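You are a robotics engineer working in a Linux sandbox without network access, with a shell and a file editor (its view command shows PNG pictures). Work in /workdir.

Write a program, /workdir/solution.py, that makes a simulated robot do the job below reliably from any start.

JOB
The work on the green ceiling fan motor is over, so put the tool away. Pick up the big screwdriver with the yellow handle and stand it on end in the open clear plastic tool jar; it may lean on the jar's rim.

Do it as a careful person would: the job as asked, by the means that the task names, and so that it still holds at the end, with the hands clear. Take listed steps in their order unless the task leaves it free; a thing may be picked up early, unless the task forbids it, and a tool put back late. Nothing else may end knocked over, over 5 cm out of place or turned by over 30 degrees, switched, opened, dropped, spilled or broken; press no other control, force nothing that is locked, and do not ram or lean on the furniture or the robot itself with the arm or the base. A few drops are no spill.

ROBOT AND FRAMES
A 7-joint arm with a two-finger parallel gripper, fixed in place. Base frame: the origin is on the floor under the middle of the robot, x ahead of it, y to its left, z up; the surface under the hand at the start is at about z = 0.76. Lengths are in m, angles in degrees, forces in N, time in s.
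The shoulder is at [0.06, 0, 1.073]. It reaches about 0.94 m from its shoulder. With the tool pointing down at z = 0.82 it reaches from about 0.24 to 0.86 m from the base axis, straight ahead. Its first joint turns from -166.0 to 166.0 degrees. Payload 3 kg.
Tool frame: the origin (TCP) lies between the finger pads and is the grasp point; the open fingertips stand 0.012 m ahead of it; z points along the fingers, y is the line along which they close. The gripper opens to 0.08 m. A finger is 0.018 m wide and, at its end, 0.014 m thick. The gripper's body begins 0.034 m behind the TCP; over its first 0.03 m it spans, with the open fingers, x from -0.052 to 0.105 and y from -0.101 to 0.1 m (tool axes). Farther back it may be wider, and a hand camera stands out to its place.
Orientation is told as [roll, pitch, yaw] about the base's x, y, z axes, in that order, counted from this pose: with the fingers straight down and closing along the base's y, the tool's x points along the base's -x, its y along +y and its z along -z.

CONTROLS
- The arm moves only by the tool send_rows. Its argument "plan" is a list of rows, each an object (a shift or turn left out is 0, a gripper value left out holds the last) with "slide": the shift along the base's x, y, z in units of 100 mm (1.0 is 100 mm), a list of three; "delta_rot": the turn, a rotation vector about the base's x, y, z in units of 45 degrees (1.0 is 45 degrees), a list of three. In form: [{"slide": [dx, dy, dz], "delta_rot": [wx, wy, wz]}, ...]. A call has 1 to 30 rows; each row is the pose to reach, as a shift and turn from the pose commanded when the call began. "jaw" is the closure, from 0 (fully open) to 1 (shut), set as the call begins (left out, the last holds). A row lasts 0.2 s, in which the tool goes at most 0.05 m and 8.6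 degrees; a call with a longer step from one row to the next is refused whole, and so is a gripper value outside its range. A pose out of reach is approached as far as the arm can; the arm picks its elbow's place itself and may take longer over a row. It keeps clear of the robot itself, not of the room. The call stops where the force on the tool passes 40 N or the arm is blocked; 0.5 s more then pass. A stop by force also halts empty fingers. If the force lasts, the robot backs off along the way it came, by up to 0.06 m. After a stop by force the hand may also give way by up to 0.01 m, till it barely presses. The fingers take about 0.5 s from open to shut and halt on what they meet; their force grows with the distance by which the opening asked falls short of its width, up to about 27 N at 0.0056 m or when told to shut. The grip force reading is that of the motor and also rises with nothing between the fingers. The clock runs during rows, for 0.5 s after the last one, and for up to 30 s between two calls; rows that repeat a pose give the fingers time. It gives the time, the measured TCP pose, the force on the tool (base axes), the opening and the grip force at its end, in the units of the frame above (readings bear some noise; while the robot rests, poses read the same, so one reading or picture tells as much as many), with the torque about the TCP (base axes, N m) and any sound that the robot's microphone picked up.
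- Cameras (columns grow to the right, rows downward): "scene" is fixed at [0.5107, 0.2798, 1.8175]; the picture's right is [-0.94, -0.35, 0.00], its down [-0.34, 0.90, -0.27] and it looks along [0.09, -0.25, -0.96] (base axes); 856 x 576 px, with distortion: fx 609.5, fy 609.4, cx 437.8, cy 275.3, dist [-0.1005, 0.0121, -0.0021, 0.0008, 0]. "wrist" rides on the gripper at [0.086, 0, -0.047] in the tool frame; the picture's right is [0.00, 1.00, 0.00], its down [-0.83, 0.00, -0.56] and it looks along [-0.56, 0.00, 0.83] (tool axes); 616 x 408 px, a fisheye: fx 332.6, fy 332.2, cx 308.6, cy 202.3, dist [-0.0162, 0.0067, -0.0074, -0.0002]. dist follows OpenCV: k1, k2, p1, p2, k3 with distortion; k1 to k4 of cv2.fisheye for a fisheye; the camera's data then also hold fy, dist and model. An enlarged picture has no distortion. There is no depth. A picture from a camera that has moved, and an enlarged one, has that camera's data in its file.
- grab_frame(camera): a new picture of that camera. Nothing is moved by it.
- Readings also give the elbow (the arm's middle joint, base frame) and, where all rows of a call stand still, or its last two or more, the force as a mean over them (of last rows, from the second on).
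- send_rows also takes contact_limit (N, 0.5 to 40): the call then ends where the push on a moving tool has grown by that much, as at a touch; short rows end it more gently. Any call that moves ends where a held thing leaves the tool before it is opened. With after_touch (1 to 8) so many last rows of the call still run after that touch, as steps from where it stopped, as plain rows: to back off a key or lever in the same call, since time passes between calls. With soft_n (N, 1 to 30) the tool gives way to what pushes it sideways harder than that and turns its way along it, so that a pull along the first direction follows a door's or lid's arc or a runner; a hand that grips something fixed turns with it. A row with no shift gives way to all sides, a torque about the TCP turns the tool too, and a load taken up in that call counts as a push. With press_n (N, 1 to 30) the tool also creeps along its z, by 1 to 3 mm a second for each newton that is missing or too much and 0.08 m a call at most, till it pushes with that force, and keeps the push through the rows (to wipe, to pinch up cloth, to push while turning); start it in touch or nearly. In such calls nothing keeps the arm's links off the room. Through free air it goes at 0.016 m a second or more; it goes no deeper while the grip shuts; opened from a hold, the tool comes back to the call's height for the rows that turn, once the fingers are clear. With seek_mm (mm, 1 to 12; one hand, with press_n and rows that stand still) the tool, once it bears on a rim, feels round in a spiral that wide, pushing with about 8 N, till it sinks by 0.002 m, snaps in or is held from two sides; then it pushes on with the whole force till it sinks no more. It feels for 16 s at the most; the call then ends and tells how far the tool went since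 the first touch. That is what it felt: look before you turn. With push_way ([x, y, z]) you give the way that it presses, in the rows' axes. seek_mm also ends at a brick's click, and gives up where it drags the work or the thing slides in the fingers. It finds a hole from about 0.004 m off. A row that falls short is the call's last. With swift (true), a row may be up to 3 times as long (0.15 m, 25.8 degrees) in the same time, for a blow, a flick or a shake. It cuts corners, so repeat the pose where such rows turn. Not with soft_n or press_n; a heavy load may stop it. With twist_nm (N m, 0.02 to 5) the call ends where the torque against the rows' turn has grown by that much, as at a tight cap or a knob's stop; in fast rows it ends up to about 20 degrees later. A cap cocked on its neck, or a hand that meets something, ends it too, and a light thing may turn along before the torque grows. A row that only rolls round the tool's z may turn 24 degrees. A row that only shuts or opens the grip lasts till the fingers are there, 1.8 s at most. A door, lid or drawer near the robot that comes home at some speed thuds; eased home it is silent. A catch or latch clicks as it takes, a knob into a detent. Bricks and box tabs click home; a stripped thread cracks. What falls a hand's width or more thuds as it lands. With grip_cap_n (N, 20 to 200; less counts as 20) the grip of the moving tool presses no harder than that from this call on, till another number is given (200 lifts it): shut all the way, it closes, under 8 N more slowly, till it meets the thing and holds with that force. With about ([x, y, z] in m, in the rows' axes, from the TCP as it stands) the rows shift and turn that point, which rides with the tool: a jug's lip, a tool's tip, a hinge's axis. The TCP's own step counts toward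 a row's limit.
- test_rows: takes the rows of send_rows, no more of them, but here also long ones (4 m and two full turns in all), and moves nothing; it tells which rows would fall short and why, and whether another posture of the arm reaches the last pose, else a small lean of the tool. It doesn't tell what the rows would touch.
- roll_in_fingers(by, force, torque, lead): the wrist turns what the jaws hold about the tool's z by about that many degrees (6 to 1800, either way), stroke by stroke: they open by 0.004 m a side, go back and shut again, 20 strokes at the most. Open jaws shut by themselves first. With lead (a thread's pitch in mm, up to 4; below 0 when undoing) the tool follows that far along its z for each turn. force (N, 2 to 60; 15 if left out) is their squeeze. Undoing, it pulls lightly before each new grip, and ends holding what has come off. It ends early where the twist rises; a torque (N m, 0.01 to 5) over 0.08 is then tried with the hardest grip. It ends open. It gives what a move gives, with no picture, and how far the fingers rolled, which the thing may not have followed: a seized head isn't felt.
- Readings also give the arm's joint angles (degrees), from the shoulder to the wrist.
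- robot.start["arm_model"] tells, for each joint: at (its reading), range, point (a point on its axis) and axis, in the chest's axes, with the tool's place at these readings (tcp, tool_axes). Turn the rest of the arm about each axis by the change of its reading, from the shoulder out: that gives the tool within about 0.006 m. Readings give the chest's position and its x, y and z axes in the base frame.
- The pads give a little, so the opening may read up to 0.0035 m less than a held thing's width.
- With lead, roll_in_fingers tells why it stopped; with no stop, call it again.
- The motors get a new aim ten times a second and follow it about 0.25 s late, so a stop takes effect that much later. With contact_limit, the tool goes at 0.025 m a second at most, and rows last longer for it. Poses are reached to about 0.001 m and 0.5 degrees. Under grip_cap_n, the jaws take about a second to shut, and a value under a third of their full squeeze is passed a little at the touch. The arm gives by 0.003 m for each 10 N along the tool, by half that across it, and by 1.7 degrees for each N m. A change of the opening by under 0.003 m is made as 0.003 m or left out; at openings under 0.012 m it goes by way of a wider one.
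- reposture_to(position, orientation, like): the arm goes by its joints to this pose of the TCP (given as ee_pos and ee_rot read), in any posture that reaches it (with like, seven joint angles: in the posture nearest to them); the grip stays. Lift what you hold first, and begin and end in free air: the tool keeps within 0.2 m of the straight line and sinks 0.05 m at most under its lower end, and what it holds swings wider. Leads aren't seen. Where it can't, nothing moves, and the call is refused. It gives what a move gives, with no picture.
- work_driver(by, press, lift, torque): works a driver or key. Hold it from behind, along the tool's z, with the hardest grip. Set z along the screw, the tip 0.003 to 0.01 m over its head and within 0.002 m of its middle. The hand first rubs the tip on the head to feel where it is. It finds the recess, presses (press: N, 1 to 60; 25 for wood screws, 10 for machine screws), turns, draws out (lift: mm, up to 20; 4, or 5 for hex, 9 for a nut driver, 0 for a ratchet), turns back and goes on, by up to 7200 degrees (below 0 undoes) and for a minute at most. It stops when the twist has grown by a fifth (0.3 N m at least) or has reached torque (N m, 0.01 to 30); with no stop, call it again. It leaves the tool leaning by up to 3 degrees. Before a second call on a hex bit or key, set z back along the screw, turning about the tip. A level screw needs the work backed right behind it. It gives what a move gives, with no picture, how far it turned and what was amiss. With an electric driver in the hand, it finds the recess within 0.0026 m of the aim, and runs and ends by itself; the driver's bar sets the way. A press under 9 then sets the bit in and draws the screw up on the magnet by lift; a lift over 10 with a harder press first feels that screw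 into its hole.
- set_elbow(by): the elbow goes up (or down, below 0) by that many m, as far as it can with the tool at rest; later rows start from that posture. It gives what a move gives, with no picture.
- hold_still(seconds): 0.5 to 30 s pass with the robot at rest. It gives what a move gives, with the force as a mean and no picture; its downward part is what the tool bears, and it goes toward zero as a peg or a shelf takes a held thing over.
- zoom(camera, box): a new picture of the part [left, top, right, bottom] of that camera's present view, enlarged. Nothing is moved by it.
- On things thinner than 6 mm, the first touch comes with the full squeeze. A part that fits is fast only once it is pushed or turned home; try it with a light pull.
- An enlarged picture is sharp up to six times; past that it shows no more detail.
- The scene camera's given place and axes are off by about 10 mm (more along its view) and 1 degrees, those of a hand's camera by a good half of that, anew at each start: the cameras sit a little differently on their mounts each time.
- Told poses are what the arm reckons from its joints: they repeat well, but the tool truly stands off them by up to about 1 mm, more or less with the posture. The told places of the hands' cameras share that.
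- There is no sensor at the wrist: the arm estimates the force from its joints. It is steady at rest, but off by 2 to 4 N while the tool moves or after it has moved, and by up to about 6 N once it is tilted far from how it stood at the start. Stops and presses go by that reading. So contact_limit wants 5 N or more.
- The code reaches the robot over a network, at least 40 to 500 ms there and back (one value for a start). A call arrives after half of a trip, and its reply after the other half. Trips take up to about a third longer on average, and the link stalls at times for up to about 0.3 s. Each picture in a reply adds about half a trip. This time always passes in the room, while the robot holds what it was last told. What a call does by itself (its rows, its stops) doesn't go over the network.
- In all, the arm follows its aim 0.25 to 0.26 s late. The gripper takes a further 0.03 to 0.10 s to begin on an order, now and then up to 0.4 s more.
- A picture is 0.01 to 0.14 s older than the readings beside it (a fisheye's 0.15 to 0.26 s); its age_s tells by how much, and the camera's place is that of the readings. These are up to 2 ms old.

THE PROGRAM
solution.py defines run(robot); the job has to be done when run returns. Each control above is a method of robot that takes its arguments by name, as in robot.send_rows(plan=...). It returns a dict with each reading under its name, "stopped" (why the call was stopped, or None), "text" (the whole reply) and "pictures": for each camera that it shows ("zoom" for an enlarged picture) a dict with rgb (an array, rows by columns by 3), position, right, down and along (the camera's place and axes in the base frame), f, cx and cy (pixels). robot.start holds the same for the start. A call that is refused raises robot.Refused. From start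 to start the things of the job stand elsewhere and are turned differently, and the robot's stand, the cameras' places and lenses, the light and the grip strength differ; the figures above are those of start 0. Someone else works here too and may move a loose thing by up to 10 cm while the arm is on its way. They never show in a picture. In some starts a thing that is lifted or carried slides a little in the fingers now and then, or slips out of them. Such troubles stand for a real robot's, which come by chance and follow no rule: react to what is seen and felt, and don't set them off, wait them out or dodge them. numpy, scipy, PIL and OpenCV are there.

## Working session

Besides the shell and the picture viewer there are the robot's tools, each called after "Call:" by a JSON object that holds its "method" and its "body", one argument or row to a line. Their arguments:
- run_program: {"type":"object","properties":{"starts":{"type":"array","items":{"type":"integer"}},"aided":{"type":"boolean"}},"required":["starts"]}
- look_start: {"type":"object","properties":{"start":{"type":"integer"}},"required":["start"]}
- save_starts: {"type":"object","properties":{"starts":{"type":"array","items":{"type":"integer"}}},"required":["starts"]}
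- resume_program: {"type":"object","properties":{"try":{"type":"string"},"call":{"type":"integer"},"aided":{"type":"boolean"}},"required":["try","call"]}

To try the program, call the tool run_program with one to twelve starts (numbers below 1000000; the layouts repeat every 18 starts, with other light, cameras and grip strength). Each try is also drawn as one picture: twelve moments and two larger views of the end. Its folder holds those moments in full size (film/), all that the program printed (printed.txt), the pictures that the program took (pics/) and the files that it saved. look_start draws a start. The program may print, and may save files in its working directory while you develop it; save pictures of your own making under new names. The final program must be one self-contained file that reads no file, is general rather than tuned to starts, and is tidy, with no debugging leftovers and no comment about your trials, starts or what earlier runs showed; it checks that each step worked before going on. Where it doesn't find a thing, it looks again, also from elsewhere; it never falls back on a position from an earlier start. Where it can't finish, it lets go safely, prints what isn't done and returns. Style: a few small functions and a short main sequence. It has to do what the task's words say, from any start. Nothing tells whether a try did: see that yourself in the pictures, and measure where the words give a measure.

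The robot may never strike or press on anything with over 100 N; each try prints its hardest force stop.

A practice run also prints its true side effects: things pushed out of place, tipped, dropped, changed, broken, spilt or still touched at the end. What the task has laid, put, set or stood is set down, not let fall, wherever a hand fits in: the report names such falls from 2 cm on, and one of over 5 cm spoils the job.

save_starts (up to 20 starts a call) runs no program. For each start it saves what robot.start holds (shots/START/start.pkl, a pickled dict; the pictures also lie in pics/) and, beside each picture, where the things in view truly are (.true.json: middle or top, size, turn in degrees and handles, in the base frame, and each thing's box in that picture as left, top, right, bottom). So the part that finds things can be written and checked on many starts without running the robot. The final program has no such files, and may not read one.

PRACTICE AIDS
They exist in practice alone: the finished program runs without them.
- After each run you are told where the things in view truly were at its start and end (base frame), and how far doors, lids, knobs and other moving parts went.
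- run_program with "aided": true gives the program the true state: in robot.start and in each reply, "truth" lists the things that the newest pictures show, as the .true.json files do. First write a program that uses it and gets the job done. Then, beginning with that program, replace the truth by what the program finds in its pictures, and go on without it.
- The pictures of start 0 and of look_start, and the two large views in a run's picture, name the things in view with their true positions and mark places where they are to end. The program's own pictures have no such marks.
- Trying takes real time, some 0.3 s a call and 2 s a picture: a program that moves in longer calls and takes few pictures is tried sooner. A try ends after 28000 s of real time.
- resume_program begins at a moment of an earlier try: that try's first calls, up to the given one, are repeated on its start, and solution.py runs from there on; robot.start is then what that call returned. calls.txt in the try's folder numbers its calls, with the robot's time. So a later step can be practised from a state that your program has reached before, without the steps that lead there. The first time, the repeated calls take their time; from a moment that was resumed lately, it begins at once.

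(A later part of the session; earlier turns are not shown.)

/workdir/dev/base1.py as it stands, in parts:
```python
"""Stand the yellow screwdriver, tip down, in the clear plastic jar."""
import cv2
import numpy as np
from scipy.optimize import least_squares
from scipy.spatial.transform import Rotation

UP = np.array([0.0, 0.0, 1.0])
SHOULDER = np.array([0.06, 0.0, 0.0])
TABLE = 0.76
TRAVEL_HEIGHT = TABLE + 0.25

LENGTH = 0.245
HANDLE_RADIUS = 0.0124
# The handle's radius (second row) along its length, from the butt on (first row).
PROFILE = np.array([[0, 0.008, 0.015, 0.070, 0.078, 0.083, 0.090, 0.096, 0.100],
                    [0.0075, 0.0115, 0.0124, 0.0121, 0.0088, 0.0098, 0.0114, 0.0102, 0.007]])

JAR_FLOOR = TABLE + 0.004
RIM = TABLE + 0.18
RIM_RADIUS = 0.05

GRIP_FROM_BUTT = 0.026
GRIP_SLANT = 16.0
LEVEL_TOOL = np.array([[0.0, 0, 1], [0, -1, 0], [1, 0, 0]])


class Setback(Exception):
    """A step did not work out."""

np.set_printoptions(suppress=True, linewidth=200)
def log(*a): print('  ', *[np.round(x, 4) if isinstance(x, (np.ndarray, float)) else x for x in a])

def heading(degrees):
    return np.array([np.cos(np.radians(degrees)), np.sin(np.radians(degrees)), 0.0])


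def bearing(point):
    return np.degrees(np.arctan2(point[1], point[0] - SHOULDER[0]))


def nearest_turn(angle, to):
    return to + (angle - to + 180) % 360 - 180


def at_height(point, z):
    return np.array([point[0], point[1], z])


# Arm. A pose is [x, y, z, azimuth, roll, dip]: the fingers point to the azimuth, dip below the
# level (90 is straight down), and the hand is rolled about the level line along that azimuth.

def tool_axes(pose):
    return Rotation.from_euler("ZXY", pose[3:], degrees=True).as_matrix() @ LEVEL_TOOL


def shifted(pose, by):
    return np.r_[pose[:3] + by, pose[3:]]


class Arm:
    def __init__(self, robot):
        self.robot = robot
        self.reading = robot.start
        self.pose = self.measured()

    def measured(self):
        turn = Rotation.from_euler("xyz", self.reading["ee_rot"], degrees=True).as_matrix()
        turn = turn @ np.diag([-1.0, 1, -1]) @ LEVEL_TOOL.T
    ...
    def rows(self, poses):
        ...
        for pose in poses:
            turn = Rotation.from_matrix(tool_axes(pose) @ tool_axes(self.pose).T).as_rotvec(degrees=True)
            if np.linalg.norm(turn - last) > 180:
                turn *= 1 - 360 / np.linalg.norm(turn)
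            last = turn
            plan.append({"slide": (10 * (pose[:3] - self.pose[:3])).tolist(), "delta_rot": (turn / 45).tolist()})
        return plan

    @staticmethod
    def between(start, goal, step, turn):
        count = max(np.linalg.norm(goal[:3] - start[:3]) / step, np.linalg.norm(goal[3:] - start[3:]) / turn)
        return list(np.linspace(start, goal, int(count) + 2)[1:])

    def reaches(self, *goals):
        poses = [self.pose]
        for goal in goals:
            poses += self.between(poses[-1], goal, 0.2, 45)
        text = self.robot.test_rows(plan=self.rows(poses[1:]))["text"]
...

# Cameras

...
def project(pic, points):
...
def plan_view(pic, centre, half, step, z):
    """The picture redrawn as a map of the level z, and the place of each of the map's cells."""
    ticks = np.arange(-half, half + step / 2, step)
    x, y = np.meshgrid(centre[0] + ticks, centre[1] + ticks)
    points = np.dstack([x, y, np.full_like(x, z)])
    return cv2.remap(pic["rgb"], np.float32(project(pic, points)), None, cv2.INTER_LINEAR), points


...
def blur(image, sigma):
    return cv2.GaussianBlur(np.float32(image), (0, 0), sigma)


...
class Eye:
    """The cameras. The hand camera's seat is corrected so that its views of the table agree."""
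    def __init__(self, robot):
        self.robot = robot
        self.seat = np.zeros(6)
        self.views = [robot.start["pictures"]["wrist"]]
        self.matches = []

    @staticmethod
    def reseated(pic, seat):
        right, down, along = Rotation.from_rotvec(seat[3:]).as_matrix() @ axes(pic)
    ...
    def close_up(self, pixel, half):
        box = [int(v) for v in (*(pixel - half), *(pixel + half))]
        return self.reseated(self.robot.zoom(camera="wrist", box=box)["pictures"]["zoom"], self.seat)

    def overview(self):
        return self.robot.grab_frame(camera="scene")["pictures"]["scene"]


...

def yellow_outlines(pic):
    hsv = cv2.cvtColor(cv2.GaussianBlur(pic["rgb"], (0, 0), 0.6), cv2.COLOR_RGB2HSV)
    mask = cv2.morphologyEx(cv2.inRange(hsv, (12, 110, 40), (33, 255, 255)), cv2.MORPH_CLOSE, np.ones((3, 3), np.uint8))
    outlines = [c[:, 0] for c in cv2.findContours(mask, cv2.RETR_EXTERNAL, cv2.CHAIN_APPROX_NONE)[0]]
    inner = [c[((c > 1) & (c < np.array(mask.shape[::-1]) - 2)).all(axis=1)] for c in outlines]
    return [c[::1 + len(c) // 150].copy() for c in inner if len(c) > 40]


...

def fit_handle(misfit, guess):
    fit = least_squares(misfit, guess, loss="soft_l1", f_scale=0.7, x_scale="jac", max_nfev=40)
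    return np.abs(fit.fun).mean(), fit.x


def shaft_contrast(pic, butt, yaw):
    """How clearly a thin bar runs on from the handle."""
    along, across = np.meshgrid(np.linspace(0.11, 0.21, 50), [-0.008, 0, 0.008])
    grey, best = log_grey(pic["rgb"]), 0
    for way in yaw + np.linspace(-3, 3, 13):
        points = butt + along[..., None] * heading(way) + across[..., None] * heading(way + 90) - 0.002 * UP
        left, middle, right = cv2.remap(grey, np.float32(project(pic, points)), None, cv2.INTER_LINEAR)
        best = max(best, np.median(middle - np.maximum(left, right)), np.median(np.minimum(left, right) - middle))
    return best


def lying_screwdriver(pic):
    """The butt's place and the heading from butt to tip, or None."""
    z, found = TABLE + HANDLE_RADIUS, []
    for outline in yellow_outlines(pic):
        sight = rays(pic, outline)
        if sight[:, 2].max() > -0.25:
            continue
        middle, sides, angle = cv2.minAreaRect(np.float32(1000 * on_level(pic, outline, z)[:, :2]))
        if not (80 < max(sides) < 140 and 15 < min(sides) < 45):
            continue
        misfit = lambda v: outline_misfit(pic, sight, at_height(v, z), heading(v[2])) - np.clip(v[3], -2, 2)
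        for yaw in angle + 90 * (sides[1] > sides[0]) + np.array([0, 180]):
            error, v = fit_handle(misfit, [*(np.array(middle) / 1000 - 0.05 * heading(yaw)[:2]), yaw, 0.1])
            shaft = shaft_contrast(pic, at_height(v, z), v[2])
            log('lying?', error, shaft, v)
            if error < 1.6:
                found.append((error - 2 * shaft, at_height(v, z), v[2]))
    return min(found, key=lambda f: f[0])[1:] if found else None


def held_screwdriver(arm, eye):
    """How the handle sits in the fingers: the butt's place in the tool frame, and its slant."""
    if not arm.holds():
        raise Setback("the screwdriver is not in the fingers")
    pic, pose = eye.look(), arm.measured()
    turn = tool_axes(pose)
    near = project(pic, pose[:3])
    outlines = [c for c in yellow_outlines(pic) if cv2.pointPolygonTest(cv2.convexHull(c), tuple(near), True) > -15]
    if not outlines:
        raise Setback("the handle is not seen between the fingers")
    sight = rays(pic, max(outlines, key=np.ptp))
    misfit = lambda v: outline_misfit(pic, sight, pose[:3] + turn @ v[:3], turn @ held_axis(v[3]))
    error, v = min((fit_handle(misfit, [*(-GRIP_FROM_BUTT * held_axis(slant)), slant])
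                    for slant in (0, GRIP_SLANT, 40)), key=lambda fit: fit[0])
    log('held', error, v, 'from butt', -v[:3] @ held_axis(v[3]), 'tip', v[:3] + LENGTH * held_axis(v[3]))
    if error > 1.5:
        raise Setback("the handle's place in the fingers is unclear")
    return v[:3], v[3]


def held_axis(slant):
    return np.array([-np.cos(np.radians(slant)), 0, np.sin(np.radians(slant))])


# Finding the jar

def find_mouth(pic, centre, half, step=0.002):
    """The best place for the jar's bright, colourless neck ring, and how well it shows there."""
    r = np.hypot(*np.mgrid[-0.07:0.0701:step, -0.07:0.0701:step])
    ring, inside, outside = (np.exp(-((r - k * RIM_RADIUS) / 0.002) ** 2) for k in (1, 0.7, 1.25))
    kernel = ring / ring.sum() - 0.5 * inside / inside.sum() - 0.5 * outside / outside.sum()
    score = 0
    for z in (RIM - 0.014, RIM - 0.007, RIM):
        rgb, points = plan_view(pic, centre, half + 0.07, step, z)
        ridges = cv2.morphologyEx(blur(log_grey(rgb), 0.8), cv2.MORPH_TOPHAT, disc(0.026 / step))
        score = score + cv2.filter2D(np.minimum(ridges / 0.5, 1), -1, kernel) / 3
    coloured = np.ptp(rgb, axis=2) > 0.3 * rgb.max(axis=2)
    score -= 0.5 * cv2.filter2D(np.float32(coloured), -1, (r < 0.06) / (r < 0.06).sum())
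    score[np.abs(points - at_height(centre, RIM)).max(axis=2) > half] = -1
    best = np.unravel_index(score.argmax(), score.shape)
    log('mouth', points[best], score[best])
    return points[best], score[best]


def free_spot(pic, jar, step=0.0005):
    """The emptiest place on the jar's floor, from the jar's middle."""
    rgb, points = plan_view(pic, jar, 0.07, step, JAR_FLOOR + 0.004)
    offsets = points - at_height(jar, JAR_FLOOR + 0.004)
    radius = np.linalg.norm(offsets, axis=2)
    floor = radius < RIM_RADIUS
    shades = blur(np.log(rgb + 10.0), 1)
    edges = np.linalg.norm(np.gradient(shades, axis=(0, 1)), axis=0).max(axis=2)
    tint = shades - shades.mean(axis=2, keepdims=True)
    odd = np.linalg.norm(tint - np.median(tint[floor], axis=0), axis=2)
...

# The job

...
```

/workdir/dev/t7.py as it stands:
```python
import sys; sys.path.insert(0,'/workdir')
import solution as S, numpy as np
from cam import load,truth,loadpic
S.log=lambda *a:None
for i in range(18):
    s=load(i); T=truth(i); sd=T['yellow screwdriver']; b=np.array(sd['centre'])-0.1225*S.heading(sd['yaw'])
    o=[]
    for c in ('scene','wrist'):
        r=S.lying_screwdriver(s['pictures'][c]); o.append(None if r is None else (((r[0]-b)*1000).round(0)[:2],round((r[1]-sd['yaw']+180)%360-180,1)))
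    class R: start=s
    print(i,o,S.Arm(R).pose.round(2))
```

```bash
cd /workdir && python3 - <<'E'
s=open('dev/base1.py').read()
def cut(s,a,b,new):
    i=s.index(a); j=s.index(b,i) if b else len(s)
    return s[:i]+new+s[j:]
s=cut(s,'"""Stand the','def heading','''"""Stand the yellow screwdriver, tip down, in the clear plastic jar.

The hand takes the handle from above near its butt, swings level so that the screwdriver hangs
upright, and lowers it from the side of the jar until the tip rests on a free part of the floor.
"""
import cv2
import numpy as np
from scipy.optimize import least_squares, minimize
from scipy.spatial.transform import Rotation

UP = np.array([0.0, 0.0, 1.0])
SHOULDER = np.array([0.06, 0.0, 0.0])
LEVEL_TOOL = np.array([[0.0, 0, 1], [0, -1, 0], [1, 0, 0]])
TABLE = 0.76
TRAVEL_HEIGHT = TABLE + 0.25
CARRY_GAP = 0.05

LENGTH = 0.245
HANDLE_RADIUS = 0.0124
# The handle's radius (second row) along its length, from the butt on (first row).
PROFILE = np.array([[0, 0.006, 0.011, 0.070, 0.078, 0.083, 0.090, 0.096, 0.100],
                    [0.0075, 0.0115, 0.0125, 0.0121, 0.0088, 0.0098, 0.0122, 0.0115, 0.007]])

JAR_FLOOR = TABLE + 0.004
RIM = TABLE + 0.18
RIM_RADIUS = 0.05

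# A grip is (distance from the butt, slant, roll of the hand). The slant is the angle by which the
# tip is turned from the tool's -x toward its z; at 180 the tip points to the camera's side.
STANDING_GRIP = (0.027, 16, 0)
SHIFTING_GRIPS = [(0.058, slant, roll) for roll in (0, 10, -10) for slant in (180, 0)]
ATTEMPTS = 7


class Setback(Exception):
    """A step did not work out."""


LOG = open('log.txt', 'w'); np.set_printoptions(suppress=True, linewidth=200)  # DEV
def log(*a): print(*[np.round(x, 4) if isinstance(x, (np.ndarray, float)) else x for x in a], file=LOG, flush=True)  # DEV
''')
s=s.replace('''def at_height(point, z):
    return np.array([point[0], point[1], z])
''','''def at_height(point, z):
    return np.array([point[0], point[1], z])


def apart(one, other):
    return np.hypot(one[0] - other[0], one[1] - other[1])
''')
s=s.replace('''        self.pose = self.measured()

    def measured''','''        self.pose = self.measured()
        self.held = None

    def measured''')
s=cut(s,'    @staticmethod\n    def between','# Cameras','''    def path(self, goals, step, turn):
        poses = [self.pose]
        for goal in goals:
            way = goal - poses[-1]
            count = max(np.linalg.norm(way[:3]) / step, np.linalg.norm(way[3:]) / turn)
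            poses += list(np.linspace(poses[-1], goal, int(count) + 2)[1:])
        return poses[1:]

    def reaches(self, *goals):
        return "fall short" not in self.robot.test_rows(plan=self.rows(self.path(goals, 0.2, 45)))["text"]

    def go(self, *goals, step=0.035, **guard):
        """Move straight from goal to goal; returns why the arm stopped early, or None."""
        poses = self.path(goals, step, 6.5)
        for first in range(0, len(poses), 24):
            part = poses[first:first + 24]
            self.reading = self.robot.send_rows(plan=self.rows(part + part[-1:]), **guard)
            now = self.measured()
            short = np.linalg.norm(now[:3] - part[-1][:3]) > 0.006 or np.abs(now - part[-1]).max() > 3
            log('go', self.reading['time'], part[-1], (now-part[-1]), 'w', self.reading['width'], 'F', self.reading['contact_force'], 'q', self.reading['joint angles'], self.reading['stopped'])
            if self.reading["stopped"] or short:
                self.pose = now
                return self.reading["stopped"] or "out of reach"
            self.pose = part[-1]
        return None

    def move(self, *goals, **options):
        why = self.go(*goals, **options)
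        if why:
            raise Setback(f"a move was cut short ({why})")

    def rise(self):
        if self.pose[2] < TRAVEL_HEIGHT - 0.01:
            self.move(shifted(self.pose, (TRAVEL_HEIGHT - self.pose[2]) * UP))

    def jaws(self, width):
        self.reading = self.robot.send_rows(plan=[{}], jaw=1 - width / 0.08)
        log('jaws', self.reading['time'], width, self.reading['width'], self.reading['grasp_force'])

    def holds(self):
        return 0.012 < self.reading["width"] < 0.03 and self.reading["grasp_force"] > 5


''')
s=s.replace('''        self.matches = []

''','''        self.matches = []
        self.between_fingers = project(self.views[0], np.array(robot.start["ee_pos"]))

''')
s=s.replace('''        box = [int(v) for v in (*(pixel - half), *(pixel + half))]
''','''        pixel = np.clip(pixel, half, np.array(self.views[0]["rgb"].shape[1::-1]) - half)
        box = [int(v) for v in (*(pixel - half), *(pixel + half))]
''')
s=cut(s,'def yellow_outlines','    outlines = [c[:, 0]','''def yellow(rgb):
    hsv = cv2.cvtColor(cv2.GaussianBlur(rgb, (0, 0), 0.6), cv2.COLOR_RGB2HSV)
    return cv2.morphologyEx(cv2.inRange(hsv, (12, 110, 40), (33, 255, 255)), cv2.MORPH_CLOSE, np.ones((3, 3), np.uint8))


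def yellow_outlines(pic):
    mask = yellow(pic["rgb"])
''')
s=cut(s,'def fit_handle','def shaft_contrast','')
s=s.replace('''            error, v = fit_handle(misfit, [*(np.array(middle) / 1000 - 0.05 * heading(yaw)[:2]), yaw, 0.1])
            shaft = shaft_contrast(pic, at_height(v, z), v[2])
            log('lying?', error, shaft, v)
            if error < 1.6:
                found.append((error - 2 * shaft, at_height(v, z), v[2]))
''','''            guess = [*(np.array(middle) / 1000 - 0.05 * heading(yaw)[:2]), yaw, 0.1]
            fit = least_squares(misfit, guess, loss="soft_l1", f_scale=0.7, x_scale="jac", max_nfev=40)
            error, butt = np.abs(fit.fun).mean(), at_height(fit.x, z)
            log('lying?', error, shaft_contrast(pic, butt, fit.x[2]), fit.x)
            if error < 1.6:
                found.append((error - 2 * shaft_contrast(pic, butt, fit.x[2]), butt, fit.x[2]))
''')
s=cut(s,'def held_screwdriver','# Finding the jar','''def held_axis(slant):
    return np.array([-np.cos(np.radians(slant)), 0, np.sin(np.radians(slant))])


def handle_evidence(rgb):
    """From 1 where a pixel is as warm as the handle to -1 where it is grey; glints count little."""
    warmth = blur(np.log((rgb[..., 0] + 20.0) / (rgb[..., 2] + 20.0)), 1.5)
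    evidence = np.clip((warmth - np.median(warmth[warmth <= max(0.3, warmth.min())]) - 0.18) / 0.1, -1, 1)
    return np.float32(evidence * np.where(rgb.min(axis=2) > 235, 0.2, 1))


def held_handle(pic, pose):
    """How the handle sits in the fingers: the butt's place in the tool frame and the slant, or None."""
    evidence, turn = handle_evidence(pic["rgb"]), tool_axes(pose)
    rings = np.array([[along, *(r * heading(a)[:2])] for along, r in PROFILE.T for a in range(0, 360, 10)])

    def cover(v):
        points = v[:3] / 1000 + rings @ [held_axis(v[3]), [0, 1, 0], held_axis(v[3] + 90)]
        hull = cv2.convexHull(np.int32(16 * project(pic, pose[:3] + points @ turn.T).clip(-2000, 2000)))
        return cv2.fillConvexPoly(np.zeros_like(evidence), hull, 1, shift=4)

    def fit(slant):
        guess = np.r_[-1000 * STANDING_GRIP[0] * held_axis(slant) + [0, 0, 3], slant]
        return minimize(lambda v: -np.vdot(cover(v), evidence), guess, method="Nelder-Mead",
                        options={"initial_simplex": guess + 3 * np.eye(5, 4), "xatol": 0.05, "fatol": 5})

    best = min(map(fit, (10, 17, 24, 38)), key=lambda f: f.fun)
    log('held', best.x, 'from butt', -best.x[:3] @ held_axis(best.x[3]), 'fill', -best.fun / max(cover(best.x).sum(), 1))
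    fits = -best.fun > 0.75 * cover(best.x).sum() and abs(best.x[1]) < 8
    return (best.x[:3] / 1000, best.x[3]) if fits else None


''')
s=cut(s,'# The job',None,'''def stands_in_jar(pic, jar, step=0.001):
    """Whether the handle shows over the rim, as wide as it must look at that height."""
    rgb, _ = plan_view(pic, jar, 0.085, step, RIM + 0.03)
    radius = step * cv2.distanceTransform(np.pad(yellow(rgb), 1), cv2.DIST_L2, 5).max()
    log('standing?', radius)
    return radius > 0.85 * HANDLE_RADIUS


# Poses

def open_place(jar):
    """The open part of the table before the jar, where the hand and the screwdriver turn freely."""
    return SHOULDER + 0.57 * heading(bearing(jar) + 27)


def facing(jar, distance, z, dip):
    """A pose that faces the jar from its left, the side on which the wrist lets the hand lie level."""
    azimuth = 360 + bearing(jar) - 64
    return np.r_[at_height(jar, z) - distance * heading(azimuth), azimuth, 0, dip]


def lookout(jar, dip):
    return np.r_[at_height(open_place(jar), TABLE + 0.42) - 0.06 * heading(bearing(jar)), facing(jar, 0, 0, dip)[3:]]


def search_poses(arm):
    for way in (bearing(arm.pose), 30, 0, 55, -30):
        yield np.r_[SHOULDER + 0.48 * heading(way) + (TABLE + 0.5) * UP, 300 + way, 0, 60]


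def grip_pose(butt, yaw, grip):
    from_butt, slant, roll = grip
    point = butt + from_butt * heading(yaw) + (0.003 + 0.0005 * abs(roll)) * UP
    return np.r_[point, nearest_turn(yaw + 180 * (slant < 90), bearing(point) + 225), roll, 90 + slant % 180]


def clear_of_jar(pose, jar):
    """Whether the body of the hand, pointing down, passes beside the jar."""
    ahead, aside = (abs((jar - pose[:3] - 0.025 * heading(pose[3])) @ heading(pose[3] + a)) for a in (0, 90))
    return np.hypot(max(ahead - 0.095, 0), max(aside - 0.1, 0)) > RIM_RADIUS + 0.018


def ends(held, turn):
    """The butt and the tip, from the TCP in the base's axes, with the hand turned so."""
    butt, slant = held
    return np.array([butt, butt + LENGTH * held_axis(slant)]) @ tool_axes(np.r_[0, 0, 0, turn]).T


def hovering_pose(held, place, turn, gap):
    """The pose that holds the screwdriver's middle over a place, a gap above the table."""
    butt, tip = ends(held, turn)
    return np.r_[at_height(place - (butt + tip) / 2, TABLE + gap - min(butt[2] - HANDLE_RADIUS, tip[2])), turn]


def standing_pose(held, jar, tip, over):
    """The pose that puts the tip at a point, with the screwdriver leaning to pass through another."""
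    azimuth = facing(jar, 0, 0, 0)[3]
    back = (over - tip) / np.linalg.norm(over - tip)
    roll = -np.degrees(np.arctan2(back @ heading(azimuth + 90), back[2]))
    turn = [azimuth, roll, held[1] + np.degrees(np.arcsin(back @ heading(azimuth)))]
    return np.r_[tip - ends(held, turn)[1], turn]


# Looking at the jar

def spot_jar(arm, eye):
    middle = SHOULDER + 0.5 * heading(0)
    jar, score = find_mouth(eye.overview(), middle, 0.55)
    for pose in search_poses(arm):
        if score > 0.35:
            break
        arm.move(pose)
        jar, score = max((find_mouth(pic, middle, 0.55) for pic in (eye.overview(), eye.look())), key=lambda f: f[1])
    if score <= 0.35:
        raise Setback("the jar was not found")
    return jar


def see_jar(pic, jar):
    jar, score = find_mouth(pic, jar, 0.13, step=0.001)
    if score < 0.3:
        raise Setback("the jar is not where it was seen")
    return jar


def face_jar(arm, eye):
    """Bring the camera before the jar; returns its mouth's middle and whether the screwdriver is in it."""
    jar = spot_jar(arm, eye)
    arm.move(lookout(jar, 60), facing(jar, 0.2, RIM + 0.18, 40))
    pic = eye.look(learn=True)
    jar = see_jar(pic, jar)
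    return jar, stands_in_jar(pic, jar)


def look_into_jar(arm, eye, jar):
    """Returns the mouth's middle as seen from straight above, and a free spot on the floor."""
    arm.move(facing(jar, 0.09, RIM + 0.1, 40))
    arm.move(facing(jar, 0.045, RIM + 0.1, 40), contact_limit=8)
    pic = eye.look(learn=True)
    seen = see_jar(pic, jar)
    if apart(seen, jar) > 0.025:
        raise Setback("the jar has been moved")
    spot = free_spot(eye.close_up(project(pic, at_height(seen, JAR_FLOOR)), 70), seen)
    log('spot', spot)
    arm.move(facing(seen, 0.2, RIM + 0.16, 40), lookout(seen, 85))
    return seen, spot


def check_jar(eye, jar, partly_hidden=False):
    seen, score = find_mouth(eye.look(), jar, 0.13, step=0.001)
    log('jar moved', seen - jar, score)
    if apart(seen, jar) > 0.015 and (score > 0.3 or not partly_hidden):
        raise Setback("the jar has been moved")


# Handling the screwdriver

def find_screwdriver(arm, eye):
    look = lambda: lying_screwdriver(eye.look()) or lying_screwdriver(eye.overview())
    lying = look()
    for pose in search_poses(arm):
        if lying:
            break
        arm.move(pose)
        lying = look()
    if not lying:
        raise Setback("the screwdriver was not found")
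    return lying


def choose_grip(arm, lying, jar):
    """The grip for standing the screwdriver up if it can be had, else one for laying it handier."""
    for grip in [STANDING_GRIP] + SHIFTING_GRIPS:
        pose = grip_pose(*lying, grip)
        if clear_of_jar(pose, jar) and arm.reaches(above(pose), pose):
            log('grip', grip, pose)
            return grip
    raise Setback("the screwdriver is out of reach")


def above(pose):
    return np.r_[at_height(pose, TRAVEL_HEIGHT), pose[3], 0, 88]


def close_in(arm, eye, jar):
    """Bring the open fingers round the handle, looking again on the way; returns the grip."""
    lying = find_screwdriver(arm, eye)
    for _ in range(4):
        grip = choose_grip(arm, lying, jar)
        aim = grip_pose(*lying, grip)
        for high, slack in ((True, 0.025), (False, 0.008)):
            arm.move(above(aim) if high else shifted(aim, 0.08 * UP))
            lying = lying_screwdriver(eye.look(learn=high))
            before, aim = aim, grip_pose(*lying, grip) if lying else None
            if aim is None or apart(aim, before) > slack or abs(aim[3] - before[3]) > 8:
                break
        else:
            arm.jaws(0.05)
            arm.move(shifted(aim, 0.045 * UP))
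            arm.move(aim, step=0.005, contact_limit=8)
            return grip
        arm.rise()
        lying = lying or find_screwdriver(arm, eye)
    raise Setback("the screwdriver does not lie still")


def check_hold(arm, eye):
    """Measure how the screwdriver sits in the fingers now; it must still be fit for standing up."""
    held = held_handle(eye.close_up(eye.between_fingers, 80), arm.measured()) if arm.holds() else None
    if not held:
        raise Setback("the handle is not between the fingers")
    arm.held = butt, slant = held
    if not (0.014 < -butt @ held_axis(slant) < 0.038 and 7 < slant < 27):
        raise Setback("the screwdriver has slid in the fingers")
    return held


def carry(arm, jar, azimuth, dip):
    """Take the screwdriver to the open part of the table and turn it there, keeping it low."""
    hover = lambda turn, gap=CARRY_GAP: hovering_pose(arm.held, open_place(jar), turn, gap)
    start, goal = arm.pose[3:], np.array([azimuth, 0, dip])
    by_jar = apart(arm.pose[:3] + ends(arm.held, start).mean(axis=0), jar) < 0.25
    z = max(arm.pose[2], hover(start, RIM + 0.025 - TABLE if by_jar else CARRY_GAP)[2])
    start = start + [np.clip(azimuth - start[0], -25, 25), 0, 0]
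    across = [np.r_[pose[:2], z, pose[3:]] for pose in (arm.pose, hover(start))]
    count = int(np.linalg.norm(goal - start) / 24) + 2
    arm.move(*across, *map(hover, np.linspace(start, goal, count)), step=0.025)


def set_down(arm):
    """Lower the screwdriver until it rests, and let go."""
    arm.go(np.r_[arm.pose[:2], hovering_pose(arm.held, arm.pose[:3], arm.pose[3:], -0.003)[2:]], contact_limit=6)
    arm.jaws(0.05)


def lay_handy(arm, jar):
    """Lay the screwdriver on the open table, turned out of the wrist's blind angle."""
    slant = arm.held[1]
    ahead = nearest_turn(arm.pose[3] + 180 * (slant > 90) - bearing(open_place(jar)), 225)
    carry(arm, jar, arm.pose[3] + np.clip(ahead, 120, 320) - ahead, 90 + np.clip(slant % 180, 0, 22))
    set_down(arm)
    arm.rise()
    arm.jaws(0.08)


def pick_up(arm, eye, jar):
    for _ in range(3):
        from_butt, slant, _ = grip = close_in(arm, eye, jar)
        arm.jaws(0)
        if not arm.holds():
            raise Setback("the fingers missed the handle")
        arm.held = -from_butt * held_axis(slant), slant
        if grip == STANDING_GRIP:
            check_hold(arm, eye)
            return
        lay_handy(arm, jar)
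    raise Setback("there is no fit grip on the screwdriver")


def hold_over_jar(arm, eye, jar, spot):
    azimuth = facing(jar, 0, 0, 0)[3]
    carry(arm, jar, azimuth, arm.pose[5])
    carry(arm, jar, azimuth, arm.held[1])
    entry = jar + 0.025 * UP + 0.3 * spot
    over = standing_pose(check_hold(arm, eye), jar, entry, entry + UP)
    arm.move(shifted(over, -0.28 * heading(azimuth)), shifted(over, -0.17 * heading(azimuth)))
    check_jar(eye, jar)
    arm.move(standing_pose(check_hold(arm, eye), jar, entry, entry + UP), step=0.025)


def stand_in_jar(arm, eye, jar, spot):
    """Lower the tip onto the spot, lean the handle toward the far side of the rim, and let go."""
    floor = at_height(jar + spot, JAR_FLOOR)
    for tip, over in ((jar + 0.5 * spot - 0.07 * UP, jar + 0.15 * UP), (floor + 0.03 * UP, jar - 0.2 * spot)):
        arm.move(standing_pose(check_hold(arm, eye), jar, tip, over), contact_limit=7)
    check_jar(eye, jar, partly_hidden=True)
    rest = standing_pose(check_hold(arm, eye), jar, floor, jar - 0.4 * spot)
    arm.move(shifted(rest, 0.013 * UP), contact_limit=7)
    arm.go(shifted(rest, -0.01 * UP), step=0.001, contact_limit=5)
    log('touch', arm.pose[2] - rest[2])
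    for width in (0.03, 0.042, 0.056, 0.08):
        arm.jaws(width)


def free_hand(arm, jar):
    """Bring the hand back into the open, empty; a screwdriver still in it is laid on the table."""
    if arm.holds() and arm.pose[2] > TABLE + 0.03:
        lay_handy(arm, jar)
    elif arm.pose[5] < 60 and apart(arm.pose, jar) < 0.12:
        arm.move(shifted(arm.pose, 0.02 * UP - 0.08 * heading(arm.pose[3])), step=0.01)
    elif arm.pose[2] < TABLE + 0.1:
        arm.jaws(0.05)
    arm.rise()
    arm.jaws(0.08)
    arm.move(lookout(jar, 60))


def run(robot):
    arm, eye = Arm(robot), Eye(robot)
    jar = None
    for attempt in range(ATTEMPTS + 1):
        try:
            if jar is not None:
                free_hand(arm, jar)
            jar, done = face_jar(arm, eye)
            if done:
                print("The screwdriver stands in the jar.")
                return
            if attempt < ATTEMPTS:
                jar, spot = look_into_jar(arm, eye, jar)
                pick_up(arm, eye, jar)
                hold_over_jar(arm, eye, jar, spot)
                stand_in_jar(arm, eye, jar, spot)
        except (Setback, robot.Refused) as why:
            print("Setback:", why)
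            log("SETBACK", arm.reading['time'], why)
    if arm.holds():
        set_down(arm)
        arm.go(shifted(arm.pose, 0.15 * UP))
    print("Not done: the screwdriver does not stand in the jar.")
''')
open('dev/work.py','w').write(s)
E
cat > dev/strip.py <<'E'
import re
out=[l for l in open('/workdir/dev/work.py') if not l.rstrip().endswith('# DEV') and not re.match(r'\s*log\(',l)]
open('/workdir/solution.py','w').write(''.join(out))
E
cat > dev/sum.sh <<'E'
#!/bin/bash
# usage: sum.sh RUNNO  -> compact summary
for d in /workdir/runs/$1_*; do python3 - $d <<'P'
import sys,re,numpy as np
d=sys.argv[1]; t=open(d+'/log.txt').read()
H=[(float(v.split()[3]),float(b),float(f)) for v,b,f in re.findall(r'held \[(.*?)\] from butt (\S+) fill (\S+)',t)]
print(d.split('/')[-1],'grips',re.findall(r'grip \((.*?)\)',t),'spot',[' '.join(x.split()[:2]) for x in re.findall(r'spot \[(.*?)\]',t)],'touch',re.findall(r'touch (\S+)',t),'stand',[x[:6] for x in re.findall(r'standing\? (\S+)',t)])
print('   slant',[round(h[0],1) for h in H],'butt',[round(h[1]) for h in H],'fill>=',round(min([h[2] for h in H]+[1]),2),'jar',[(round(1000*np.linalg.norm(np.array(v.split(),float))),s[:4]) for v,s in re.findall(r'jar moved \[(.*?)\] (\S+)',t)])
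L=t.split('\n'); g=0
for i,l in enumerate(L):
    m=re.match(r'jaws (\S+) 0 ',l)
    if m: g=float(m.group(1))
    if l.startswith('SETBACK'): print('   ',l[:110],'| since grip %.1f'%(float(l.split()[1])-g),'|',[x for x in L[:i] if x.startswith('go')][-1][:130])
P
done
E
chmod +x dev/sum.sh; cp dev/work.py solution.py; python3 -m pyflakes solution.py 2>&1 | head; cd dev; sed -e 's/import solution as S/import work as S/' t7.py > t7b.py; python3 t7b.py | tail -40 | cut -c1-150
```

```text
python3.13: No module named pyflakes
0 [(array([12., 26.]), np.float64(0.4)), (array([ -2., -16.]), np.float64(0.4))] [  0.44   0.21   1.23 180.1    0.    90.  ]
1 [(array([-19.,   7.]), np.float64(1.2)), (array([ -3., -13.]), np.float64(0.3))] [  0.4    0.09   1.19 180.1    0.1   90.  ]
2 [(array([-14.,   9.]), np.float64(-0.5)), (array([ 9., -1.]), np.float64(-0.7))] [  0.33   0.23   1.18 180.     0.    90.  ]
3 [(array([ 4., 13.]), np.float64(0.6)), (array([-1., -5.]), np.float64(0.3))] [  0.48   0.14   1.21 180.2    0.1   90.2 ]
4 [(array([15.,  8.]), np.float64(0.1)), (array([ 9., -6.]), np.float64(-0.4))] [  0.42   0.25   1.25 180.     0.    90.  ]
5 [(array([ 3., -9.]), np.float64(-0.6)), (array([-0., -4.]), np.float64(0.3))] [  0.3    0.32   1.17 180.     0.    90.  ]
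6 [(array([16., -6.]), np.float64(1.1)), (array([-23.,  -1.]), np.float64(0.4))] [  0.27   0.49   1.16 180.1    0.1   89.9 ]
7 [(array([-1.,  7.]), np.float64(-0.9)), (array([-1.,  0.]), np.float64(0.2))] [  0.39   0.27   1.18 180.     0.    90.  ]
8 [(array([-9., -7.]), np.float64(1.0)), (array([-4.,  1.]), np.float64(-0.1))] [  0.37   0.07   1.16 180.     0.1   89.9 ]
9 [(array([-5., -1.]), np.float64(-0.1)), (array([-10., -18.]), np.float64(-2.0))] [  0.4    0.03   1.18 180.1    0.1   90.  ]
10 [(array([ -6., -22.]), np.float64(-0.8)), (array([16., -3.]), np.float64(-0.8))] [  0.45  -0.02   1.15 180.     0.    90.  ]
11 [(array([-5., -6.]), np.float64(-0.1)), (array([  7., -13.]), np.float64(-0.3))] [  0.5   -0.07   1.26 180.     0.    90.  ]
12 [(array([-18.,  -3.]), np.float64(1.0)), (array([ -2., -16.]), np.float64(-0.3))] [  0.49  -0.23   1.24 180.     0.    90.  ]
13 [(array([-14.,  21.]), np.float64(-0.1)), (array([-3.,  3.]), np.float64(-0.6))] [  0.51  -0.01   1.23 180.     0.    90.  ]
14 [(array([ 16., -13.]), np.float64(-0.9)), (array([ 2., -7.]), np.float64(-0.4))] [  0.46   0.24   1.16 180.1    0.    90.  ]
15 [(array([8., 3.]), np.float64(0.7)), (array([-2., 12.]), np.float64(-0.7))] [  0.49   0.08   1.16 180.     0.    90.  ]
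16 [(array([13., 17.]), np.float64(1.0)), (array([-1., -4.]), np.float64(1.2))] [  0.37  -0.11   1.17 180.     0.    90.  ]
17 [(array([-9.,  2.]), np.float64(-0.4)), (array([ 8., 10.]), np.float64(1.8))] [  0.4    0.09   1.19 180.     0.    90.  ]
```

Call:
{"method": "run_program", "body": {
  "starts": [2,5,13,9,12,4]
}}

```text
start 2: the program ran to its end; ended at 123 s after 72 calls; force stops 0; side effects: none; picture: runs/011_start2/film.png
truly, at the start (base frame, m): yellow screwdriver middle [0.622, 0.338, 0.772], turned -81.0 degrees; plastic jar middle [0.815, 0.117, 0.85], turned -90.0 degrees
truly, at the end (base frame, m): yellow screwdriver middle [0.816, 0.114, 0.874], turned 60.0 degrees; plastic jar middle [0.816, 0.117, 0.85], turned -90.0 degrees; small screwdriver middle [0.792, 0.298, 0.765], turned 64.0 degrees; green screwdriver middle [0.825, 0.119, 0.814], turned 103.0 degrees; big spanner middle [0.796, 0.197, 0.766], turned -177.0 degrees; centre punch middle [0.81, 0.115, 0.802], turned 104.0 degrees; cover screw middle [0.892, 0.358, 0.801], turned -90.0 degrees; blue pliers middle [0.671, 0.122, 0.766], turned -159.0 degrees; small spanner middle [0.831, 0.235, 0.762], turned 138.0 degrees; blue pliers handle middle [0.686, 0.11, 0.766], turned to 0.0 degrees (shut 0.0, open 32.0); brown wire middle [0.885, 0.466, 0.828]; old bearing middle [0.782, 0.125, 0.769], turned -90.0 degrees; yellow wire middle [0.893, 0.467, 0.828]; ring spanner middle [0.884, 0.241, 0.767], turned -62.0 degrees; red pliers middle [0.66, 0.07, 0.77], turned -179.0 degrees; wire connector middle [0.785, 0.095, 0.772], turned -90.0 degrees
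truly, parts that move: blue pliers handle turns from 0 (shut) to 32 (open) degrees: 0 at the start, 0 to 0 on the way, 0 at the end; red pliers handle turns from 0 (shut) to 32 (open) degrees: -0 at the start, -0 to -0 on the way, -0 at the end; green motor shaft turns from 0 (shut) to 360 (open) degrees: -0 at the start, -0 to -0 on the way, -0 at the end
Setback: a move was cut short (stopped in row 7: the held thing left the tool; the commanded pose is now the measured one)
The screwdriver stands in the jar.

start 5: the program ran to its end; ended at 224 s after 142 calls; force stops 0; side effects: none; picture: runs/011_start5/film.png
truly, at the start (base frame, m): yellow screwdriver middle [0.543, 0.331, 0.772], turned -176.0 degrees; plastic jar middle [0.815, 0.067, 0.85], turned -90.0 degrees
truly, at the end (base frame, m): yellow screwdriver middle [0.821, 0.063, 0.875], turned 71.0 degrees; plastic jar middle [0.816, 0.067, 0.85], turned -90.0 degrees; green screwdriver middle [0.825, 0.069, 0.814], turned 103.0 degrees; small screwdriver middle [0.792, 0.248, 0.765], turned 64.0 degrees; cover screw middle [0.892, 0.308, 0.801], turned -90.0 degrees; centre punch middle [0.81, 0.065, 0.802], turned 104.0 degrees; big spanner middle [0.796, 0.147, 0.766], turned -177.0 degrees; small spanner middle [0.831, 0.185, 0.762], turned 138.0 degrees; brown wire middle [0.885, 0.416, 0.828]; blue pliers middle [0.671, 0.072, 0.766], turned -159.0 degrees; yellow wire middle [0.893, 0.417, 0.828]; old bearing middle [0.782, 0.075, 0.769], turned -90.0 degrees; ring spanner middle [0.884, 0.191, 0.767], turned -62.0 degrees; cover screw middle [0.821, 0.437, 0.801], turned -90.0 degrees; blue pliers handle middle [0.686, 0.06, 0.766], turned to 0.0 degrees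 (shut 0.0, open 32.0); hex screw middle [0.897, 0.282, 0.764], turned 145.0 degrees
truly, parts that move: blue pliers handle turns from 0 (shut) to 32 (open) degrees: 0 at the start, 0 to 0 on the way, 0 at the end; red pliers handle turns from 0 (shut) to 32 (open) degrees: -0 at the start, -0 to -0 on the way, -0 at the end; green motor shaft turns from 0 (shut) to 360 (open) degrees: -0 at the start, -0 to -0 on the way, -0 at the end
Setback: a move was cut short (stopped in row 4: the held thing left the tool; the commanded pose is now the measured one)
Setback: a move was cut short (stopped in row 11: the held thing left the tool; the commanded pose is now the measured one)
Setback: a move was cut short (stopped in row 5: the held thing left the tool; the commanded pose is now the measured one)
Setback: a move was cut short (stopped in row 13: the held thing left the tool; the commanded pose is now the measured one)
The screwdriver stands in the jar.

start 13: the program ran to its end; ended at 116 s after 72 calls; force stops 0; side effects: none; picture: runs/011_start13/film.png
truly, at the start (base frame, m): yellow screwdriver middle [0.629, 0.231, 0.772], turned -64.0 degrees; plastic jar middle [0.815, 0.017, 0.85], turned -90.0 degrees
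truly, at the end (base frame, m): yellow screwdriver middle [0.819, 0.013, 0.874], turned 65.0 degrees; plastic jar middle [0.816, 0.017, 0.85], turned -90.0 degrees; small screwdriver middle [0.792, 0.198, 0.765], turned 64.0 degrees; cover screw middle [0.892, 0.258, 0.801], turned -90.0 degrees; green screwdriver middle [0.825, 0.019, 0.814], turned 103.0 degrees; brown wire middle [0.885, 0.366, 0.828]; yellow wire middle [0.893, 0.367, 0.828]; big spanner middle [0.796, 0.097, 0.766], turned -177.0 degrees; cover screw middle [0.821, 0.387, 0.801], turned -90.0 degrees; small spanner middle [0.831, 0.135, 0.762], turned 138.0 degrees; centre punch middle [0.81, 0.015, 0.802], turned 104.0 degrees; ring spanner middle [0.884, 0.141, 0.767], turned -62.0 degrees; blue pliers middle [0.671, 0.022, 0.766], turned -159.0 degrees; green motor shaft middle [0.893, 0.342, 0.794], turned to -0.0 degrees (shut 0.0, open 360.0); green wire middle [0.929, 0.375, 0.831]; green fan motor middle [0.893, 0.342, 0.79], turned -90.0 degrees
truly, parts that move: blue pliers handle turns from 0 (shut) to 32 (open) degrees: 0 at the start, 0 to 0 on the way, 0 at the end; green motor shaft turns from 0 (shut) to 360 (open) degrees: -0 at the start, -0 to -0 on the way, -0 at the end; red pliers handle turns from 0 (shut) to 32 (open) degrees: -0 at the start, -0 to -0 on the way, -0 at the end
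Setback: a move was cut short (stopped in row 7: the held thing left the tool; the commanded pose is now the measured one)
The screwdriver stands in the jar.

start 9: the program ran to its end; ended at 106 s after 64 calls; force stops 0; side effects: none; picture: runs/011_start9/film.png
truly, at the start (base frame, m): yellow screwdriver middle [0.686, 0.39, 0.772], turned -97.0 degrees; plastic jar middle [0.815, 0.067, 0.85], turned -90.0 degrees; pry bar middle [0.558, -0.037, 0.767], turned -162.0 degrees
truly, at the end (base frame, m): yellow screwdriver middle [0.821, 0.063, 0.875], turned 73.0 degrees; plastic jar middle [0.816, 0.067, 0.85], turned -90.0 degrees; small screwdriver middle [0.792, 0.248, 0.765], turned 64.0 degrees; green screwdriver middle [0.825, 0.069, 0.814], turned 103.0 degrees; cover screw middle [0.892, 0.308, 0.801], turned -90.0 degrees; centre punch middle [0.81, 0.065, 0.802], turned 104.0 degrees; big spanner middle [0.796, 0.147, 0.766], turned -177.0 degrees; small spanner middle [0.831, 0.185, 0.762], turned 138.0 degrees; brown wire middle [0.885, 0.416, 0.828]; cover screw middle [0.821, 0.437, 0.801], turned -90.0 degrees; blue pliers middle [0.671, 0.072, 0.766], turned -159.0 degrees; ring spanner middle [0.884, 0.191, 0.767], turned -62.0 degrees; old bearing middle [0.782, 0.075, 0.769], turned -90.0 degrees; blue pliers handle middle [0.686, 0.06, 0.766], turned to 0.0 degrees (shut 0.0, open 32.0); hex screw middle [0.897, 0.282, 0.764], turned 145.0 degrees; green motor shaft middle [0.893, 0.392, 0.794], turned to -0.0 degrees (shut 0.0, open 360.0)
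truly, parts that move: blue pliers handle turns from 0 (shut) to 32 (open) degrees: 0 at the start, 0 to 0 on the way, 0 at the end; green motor shaft turns from 0 (shut) to 360 (open) degrees: -0 at the start, -0 to -0 on the way, -0 at the end; red pliers handle turns from 0 (shut) to 32 (open) degrees: -0 at the start, -0 to -0 on the way, -0 at the end
The screwdriver stands in the jar.

start 12: the program ran to its end; ended at 103 s after 48 calls; force stops 0; side effects: none; picture: runs/011_start12/film.png
truly, at the start (base frame, m): yellow screwdriver middle [0.617, 0.369, 0.772], turned -92.0 degrees; plastic jar middle [0.815, 0.067, 0.85], turned -90.0 degrees
truly, at the end (base frame, m): yellow screwdriver middle [0.822, 0.063, 0.874], turned 77.0 degrees; plastic jar middle [0.816, 0.067, 0.85], turned -90.0 degrees; small screwdriver middle [0.792, 0.248, 0.765], turned 64.0 degrees; green screwdriver middle [0.825, 0.069, 0.814], turned 103.0 degrees; cover screw middle [0.892, 0.308, 0.801], turned -90.0 degrees; big spanner middle [0.796, 0.147, 0.766], turned -177.0 degrees; centre punch middle [0.81, 0.065, 0.802], turned 104.0 degrees; small spanner middle [0.831, 0.185, 0.762], turned 138.0 degrees; brown wire middle [0.885, 0.416, 0.828]; blue pliers middle [0.671, 0.072, 0.766], turned -159.0 degrees; cover screw middle [0.821, 0.437, 0.801], turned -90.0 degrees; blue pliers handle middle [0.686, 0.06, 0.766], turned to 0.0 degrees (shut 0.0, open 32.0); old bearing middle [0.782, 0.075, 0.769], turned -90.0 degrees; ring spanner middle [0.884, 0.191, 0.767], turned -62.0 degrees; green motor shaft middle [0.893, 0.392, 0.794], turned to -0.0 degrees (shut 0.0, open 360.0); hex screw middle [0.897, 0.282, 0.764], turned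 145.0 degrees
truly, parts that move: blue pliers handle turns from 0 (shut) to 32 (open) degrees: 0 at the start, 0 to 0 on the way, 0 at the end; green motor shaft turns from 0 (shut) to 360 (open) degrees: -0 at the start, -0 to -0 on the way, -0 at the end; red pliers handle turns from 0 (shut) to 32 (open) degrees: -0 at the start, -0 to -0 on the way, -0 at the end
The screwdriver stands in the jar.

start 4: the program ran to its end; ended at 73 s after 46 calls; force stops 0; side effects: none; picture: runs/011_start4/film.png
truly, at the start (base frame, m): yellow screwdriver middle [0.529, 0.31, 0.772], turned -141.0 degrees; plastic jar middle [0.815, 0.067, 0.85], turned -90.0 degrees
truly, at the end (base frame, m): yellow screwdriver middle [0.819, 0.064, 0.874], turned 72.0 degrees; plastic jar middle [0.816, 0.067, 0.85], turned -90.0 degrees; small screwdriver middle [0.792, 0.248, 0.765], turned 64.0 degrees; green screwdriver middle [0.825, 0.069, 0.814], turned 103.0 degrees; cover screw middle [0.892, 0.308, 0.801], turned -90.0 degrees; centre punch middle [0.81, 0.065, 0.802], turned 104.0 degrees; big spanner middle [0.796, 0.147, 0.766], turned -177.0 degrees; brown wire middle [0.885, 0.416, 0.828]; small spanner middle [0.831, 0.185, 0.762], turned 138.0 degrees; cover screw middle [0.821, 0.437, 0.801], turned -90.0 degrees; ring spanner middle [0.884, 0.191, 0.767], turned -62.0 degrees; blue pliers middle [0.671, 0.072, 0.766], turned -159.0 degrees; old bearing middle [0.782, 0.075, 0.769], turned -90.0 degrees; hex screw middle [0.897, 0.282, 0.764], turned 145.0 degrees; green motor shaft middle [0.893, 0.392, 0.794], turned to -0.0 degrees (shut 0.0, open 360.0); green wire middle [0.929, 0.426, 0.831]
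truly, parts that move: blue pliers handle turns from 0 (shut) to 32 (open) degrees: 0 at the start, 0 to 0 on the way, 0 at the end; green motor shaft turns from 0 (shut) to 360 (open) degrees: -0 at the start, -0 to -0 on the way, -0 at the end; red pliers handle turns from 0 (shut) to 32 (open) degrees: -0 at the start, -0 to -0 on the way, -0 at the end
The screwdriver stands in the jar.
```

```bash
cd /workdir && dev/sum.sh 011
```

```text
011_start12 grips ['0.027, 16, 0'] spot ['0.0195 0.0325'] touch ['-0.0005'] stand ['0.0028', '0.0133']
   slant [16.2, 16.4, 16.3, 16.4, 16.3, 16.4] butt [26, 27, 26, 26, 26, 26] fill>= 0.95 jar [(1, '0.46'), (124, '0.16')]
011_start13 grips ['0.027, 16, 0', '0.027, 16, 0'] spot ['0.0195 0.0325', '0.0195 0.0325'] touch ['-0.0018'] stand ['0.004', '0.0035', '0.014']
   slant [16.2, 16.1, 19.4, 19.4, 19.2, 19.3, 19.3] butt [26, 27, 26, 26, 25, 26, 26] fill>= 0.95 jar [(1, '0.58'), (94, '0.27')]
    SETBACK 44.1 a move was cut short (stopped in row 7: the held thing left the tool; the commanded pose is now t | since grip 11.2 | go 44.1 [  0.561    0.2747   1.0293 297.2882   0.      16.2003] [ 0.0432 -0.0842 -0.1425 -0.1833  0.0999 70.9997] w 0.0 F [-0.2, -
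011_start2 grips ['0.027, 16, 0', '0.027, 16, 0'] spot ['0.0195 0.0325', '0.0185 0.033'] touch ['-0.0011'] stand ['0.0028', '0.0028', '0.0131']
   slant [15.8, 15.7, 15.8, 15.7, 15.7, 14.5, 15.5] butt [26, 26, 26, 25, 25, 25, 26] fill>= 0.94 jar [(1, '0.61'), (4, '0.20')]
    SETBACK 47.6 a move was cut short (stopped in row 7: the held thing left the tool; the commanded pose is now t | since grip 12.3 | go 47.6 [  0.521    0.3358   1.0288 304.7348   0.      15.7871] [ 0.0526 -0.0769 -0.1444  0.0754  0.1997 71.3129] w 0.0 F [-1.5, -
011_start4 grips ['0.027, 16, 0'] spot ['0.0195 0.0325'] touch ['0.0016'] stand ['0.0021', '0.0133']
   slant [16.1, 16.1, 16.0, 16.0, 15.9, 15.8] butt [25, 27, 26, 26, 26, 26] fill>= 0.94 jar [(0, '0.63'), (102, '0.20')]
011_start5 grips ['0.027, 16, 0', '0.027, 16, 0', '0.027, 16, 0', '0.027, 16, 0', '0.027, 16, 0'] spot ['0.0195 0.0325', '0.0185 0.033', '0.0185 0.033', '0.0195 0.0325', '0.0185 0.033'] touch ['-0.0006'] stand ['0.0014', '0.002', '0.0014', '0.002', '0.002', '0.0125']
   slant [15.8, 16.1, 16.1, 16.0, 16.2, 22.4, 22.4, 22.3, 22.3, 22.4] butt [26, 25, 24, 24, 24, 23, 23, 23, 23, 23] fill>= 0.95 jar [(1, '0.70'), (2, '0.25')]
    SETBACK 33.6 a move was cut short (stopped in row 4: the held thing left the tool; the commanded pose is now t | since grip 1.9 | go 33.6 [  0.5946   0.22     0.8269 301.0025   0.     106.    ] [ 0.043   0.1063  0.0004 59.125  -0.0961  0.    ] w 0.0 F [-0.2, 0
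    SETBACK 76.9 a move was cut short (stopped in row 11: the held thing left the tool; the commanded pose is now  | since grip 7.5 | go 76.9 [  0.5425   0.3062   1.0303 300.9206   0.      16.0517] [ 0.0377 -0.0634 -0.068  -0.2868  0.2685 47.448 ] w 0.0 F [0.3, 0.
    SETBACK 108.5 a move was cut short (stopped in row 5: the held thing left the tool; the commanded pose is now  | since grip 1.9 | go 108.5 [  0.5958   0.2173   0.8277 300.9206   0.     106.    ] [ 0.0002 -0.0006 -0.0003 -0.1206 -0.      0.2   ] w 0.0 F [-1.1, 
    SETBACK 146.1 a move was cut short (stopped in row 13: the held thing left the tool; the commanded pose is now | since grip 5.7 | go 146.1 [  0.5422   0.3071   1.0313 300.9206   0.      16.0128] [ 0.0309 -0.0516 -0.0452 -0.1017  0.1608 37.487 ] w 0.0 F [-0.1, 
011_start9 grips ['0.058, 180, 0', '0.027, 16, 0'] spot ['0.021 0.0315'] touch ['0.0023'] stand ['0.0028', '0.0139']
   slant [16.3, 16.1, 15.9, 16.0, 16.0, 16.1] butt [28, 28, 28, 29, 28, 28] fill>= 0.96 jar [(1, '0.36'), (128, '0.15')]
```

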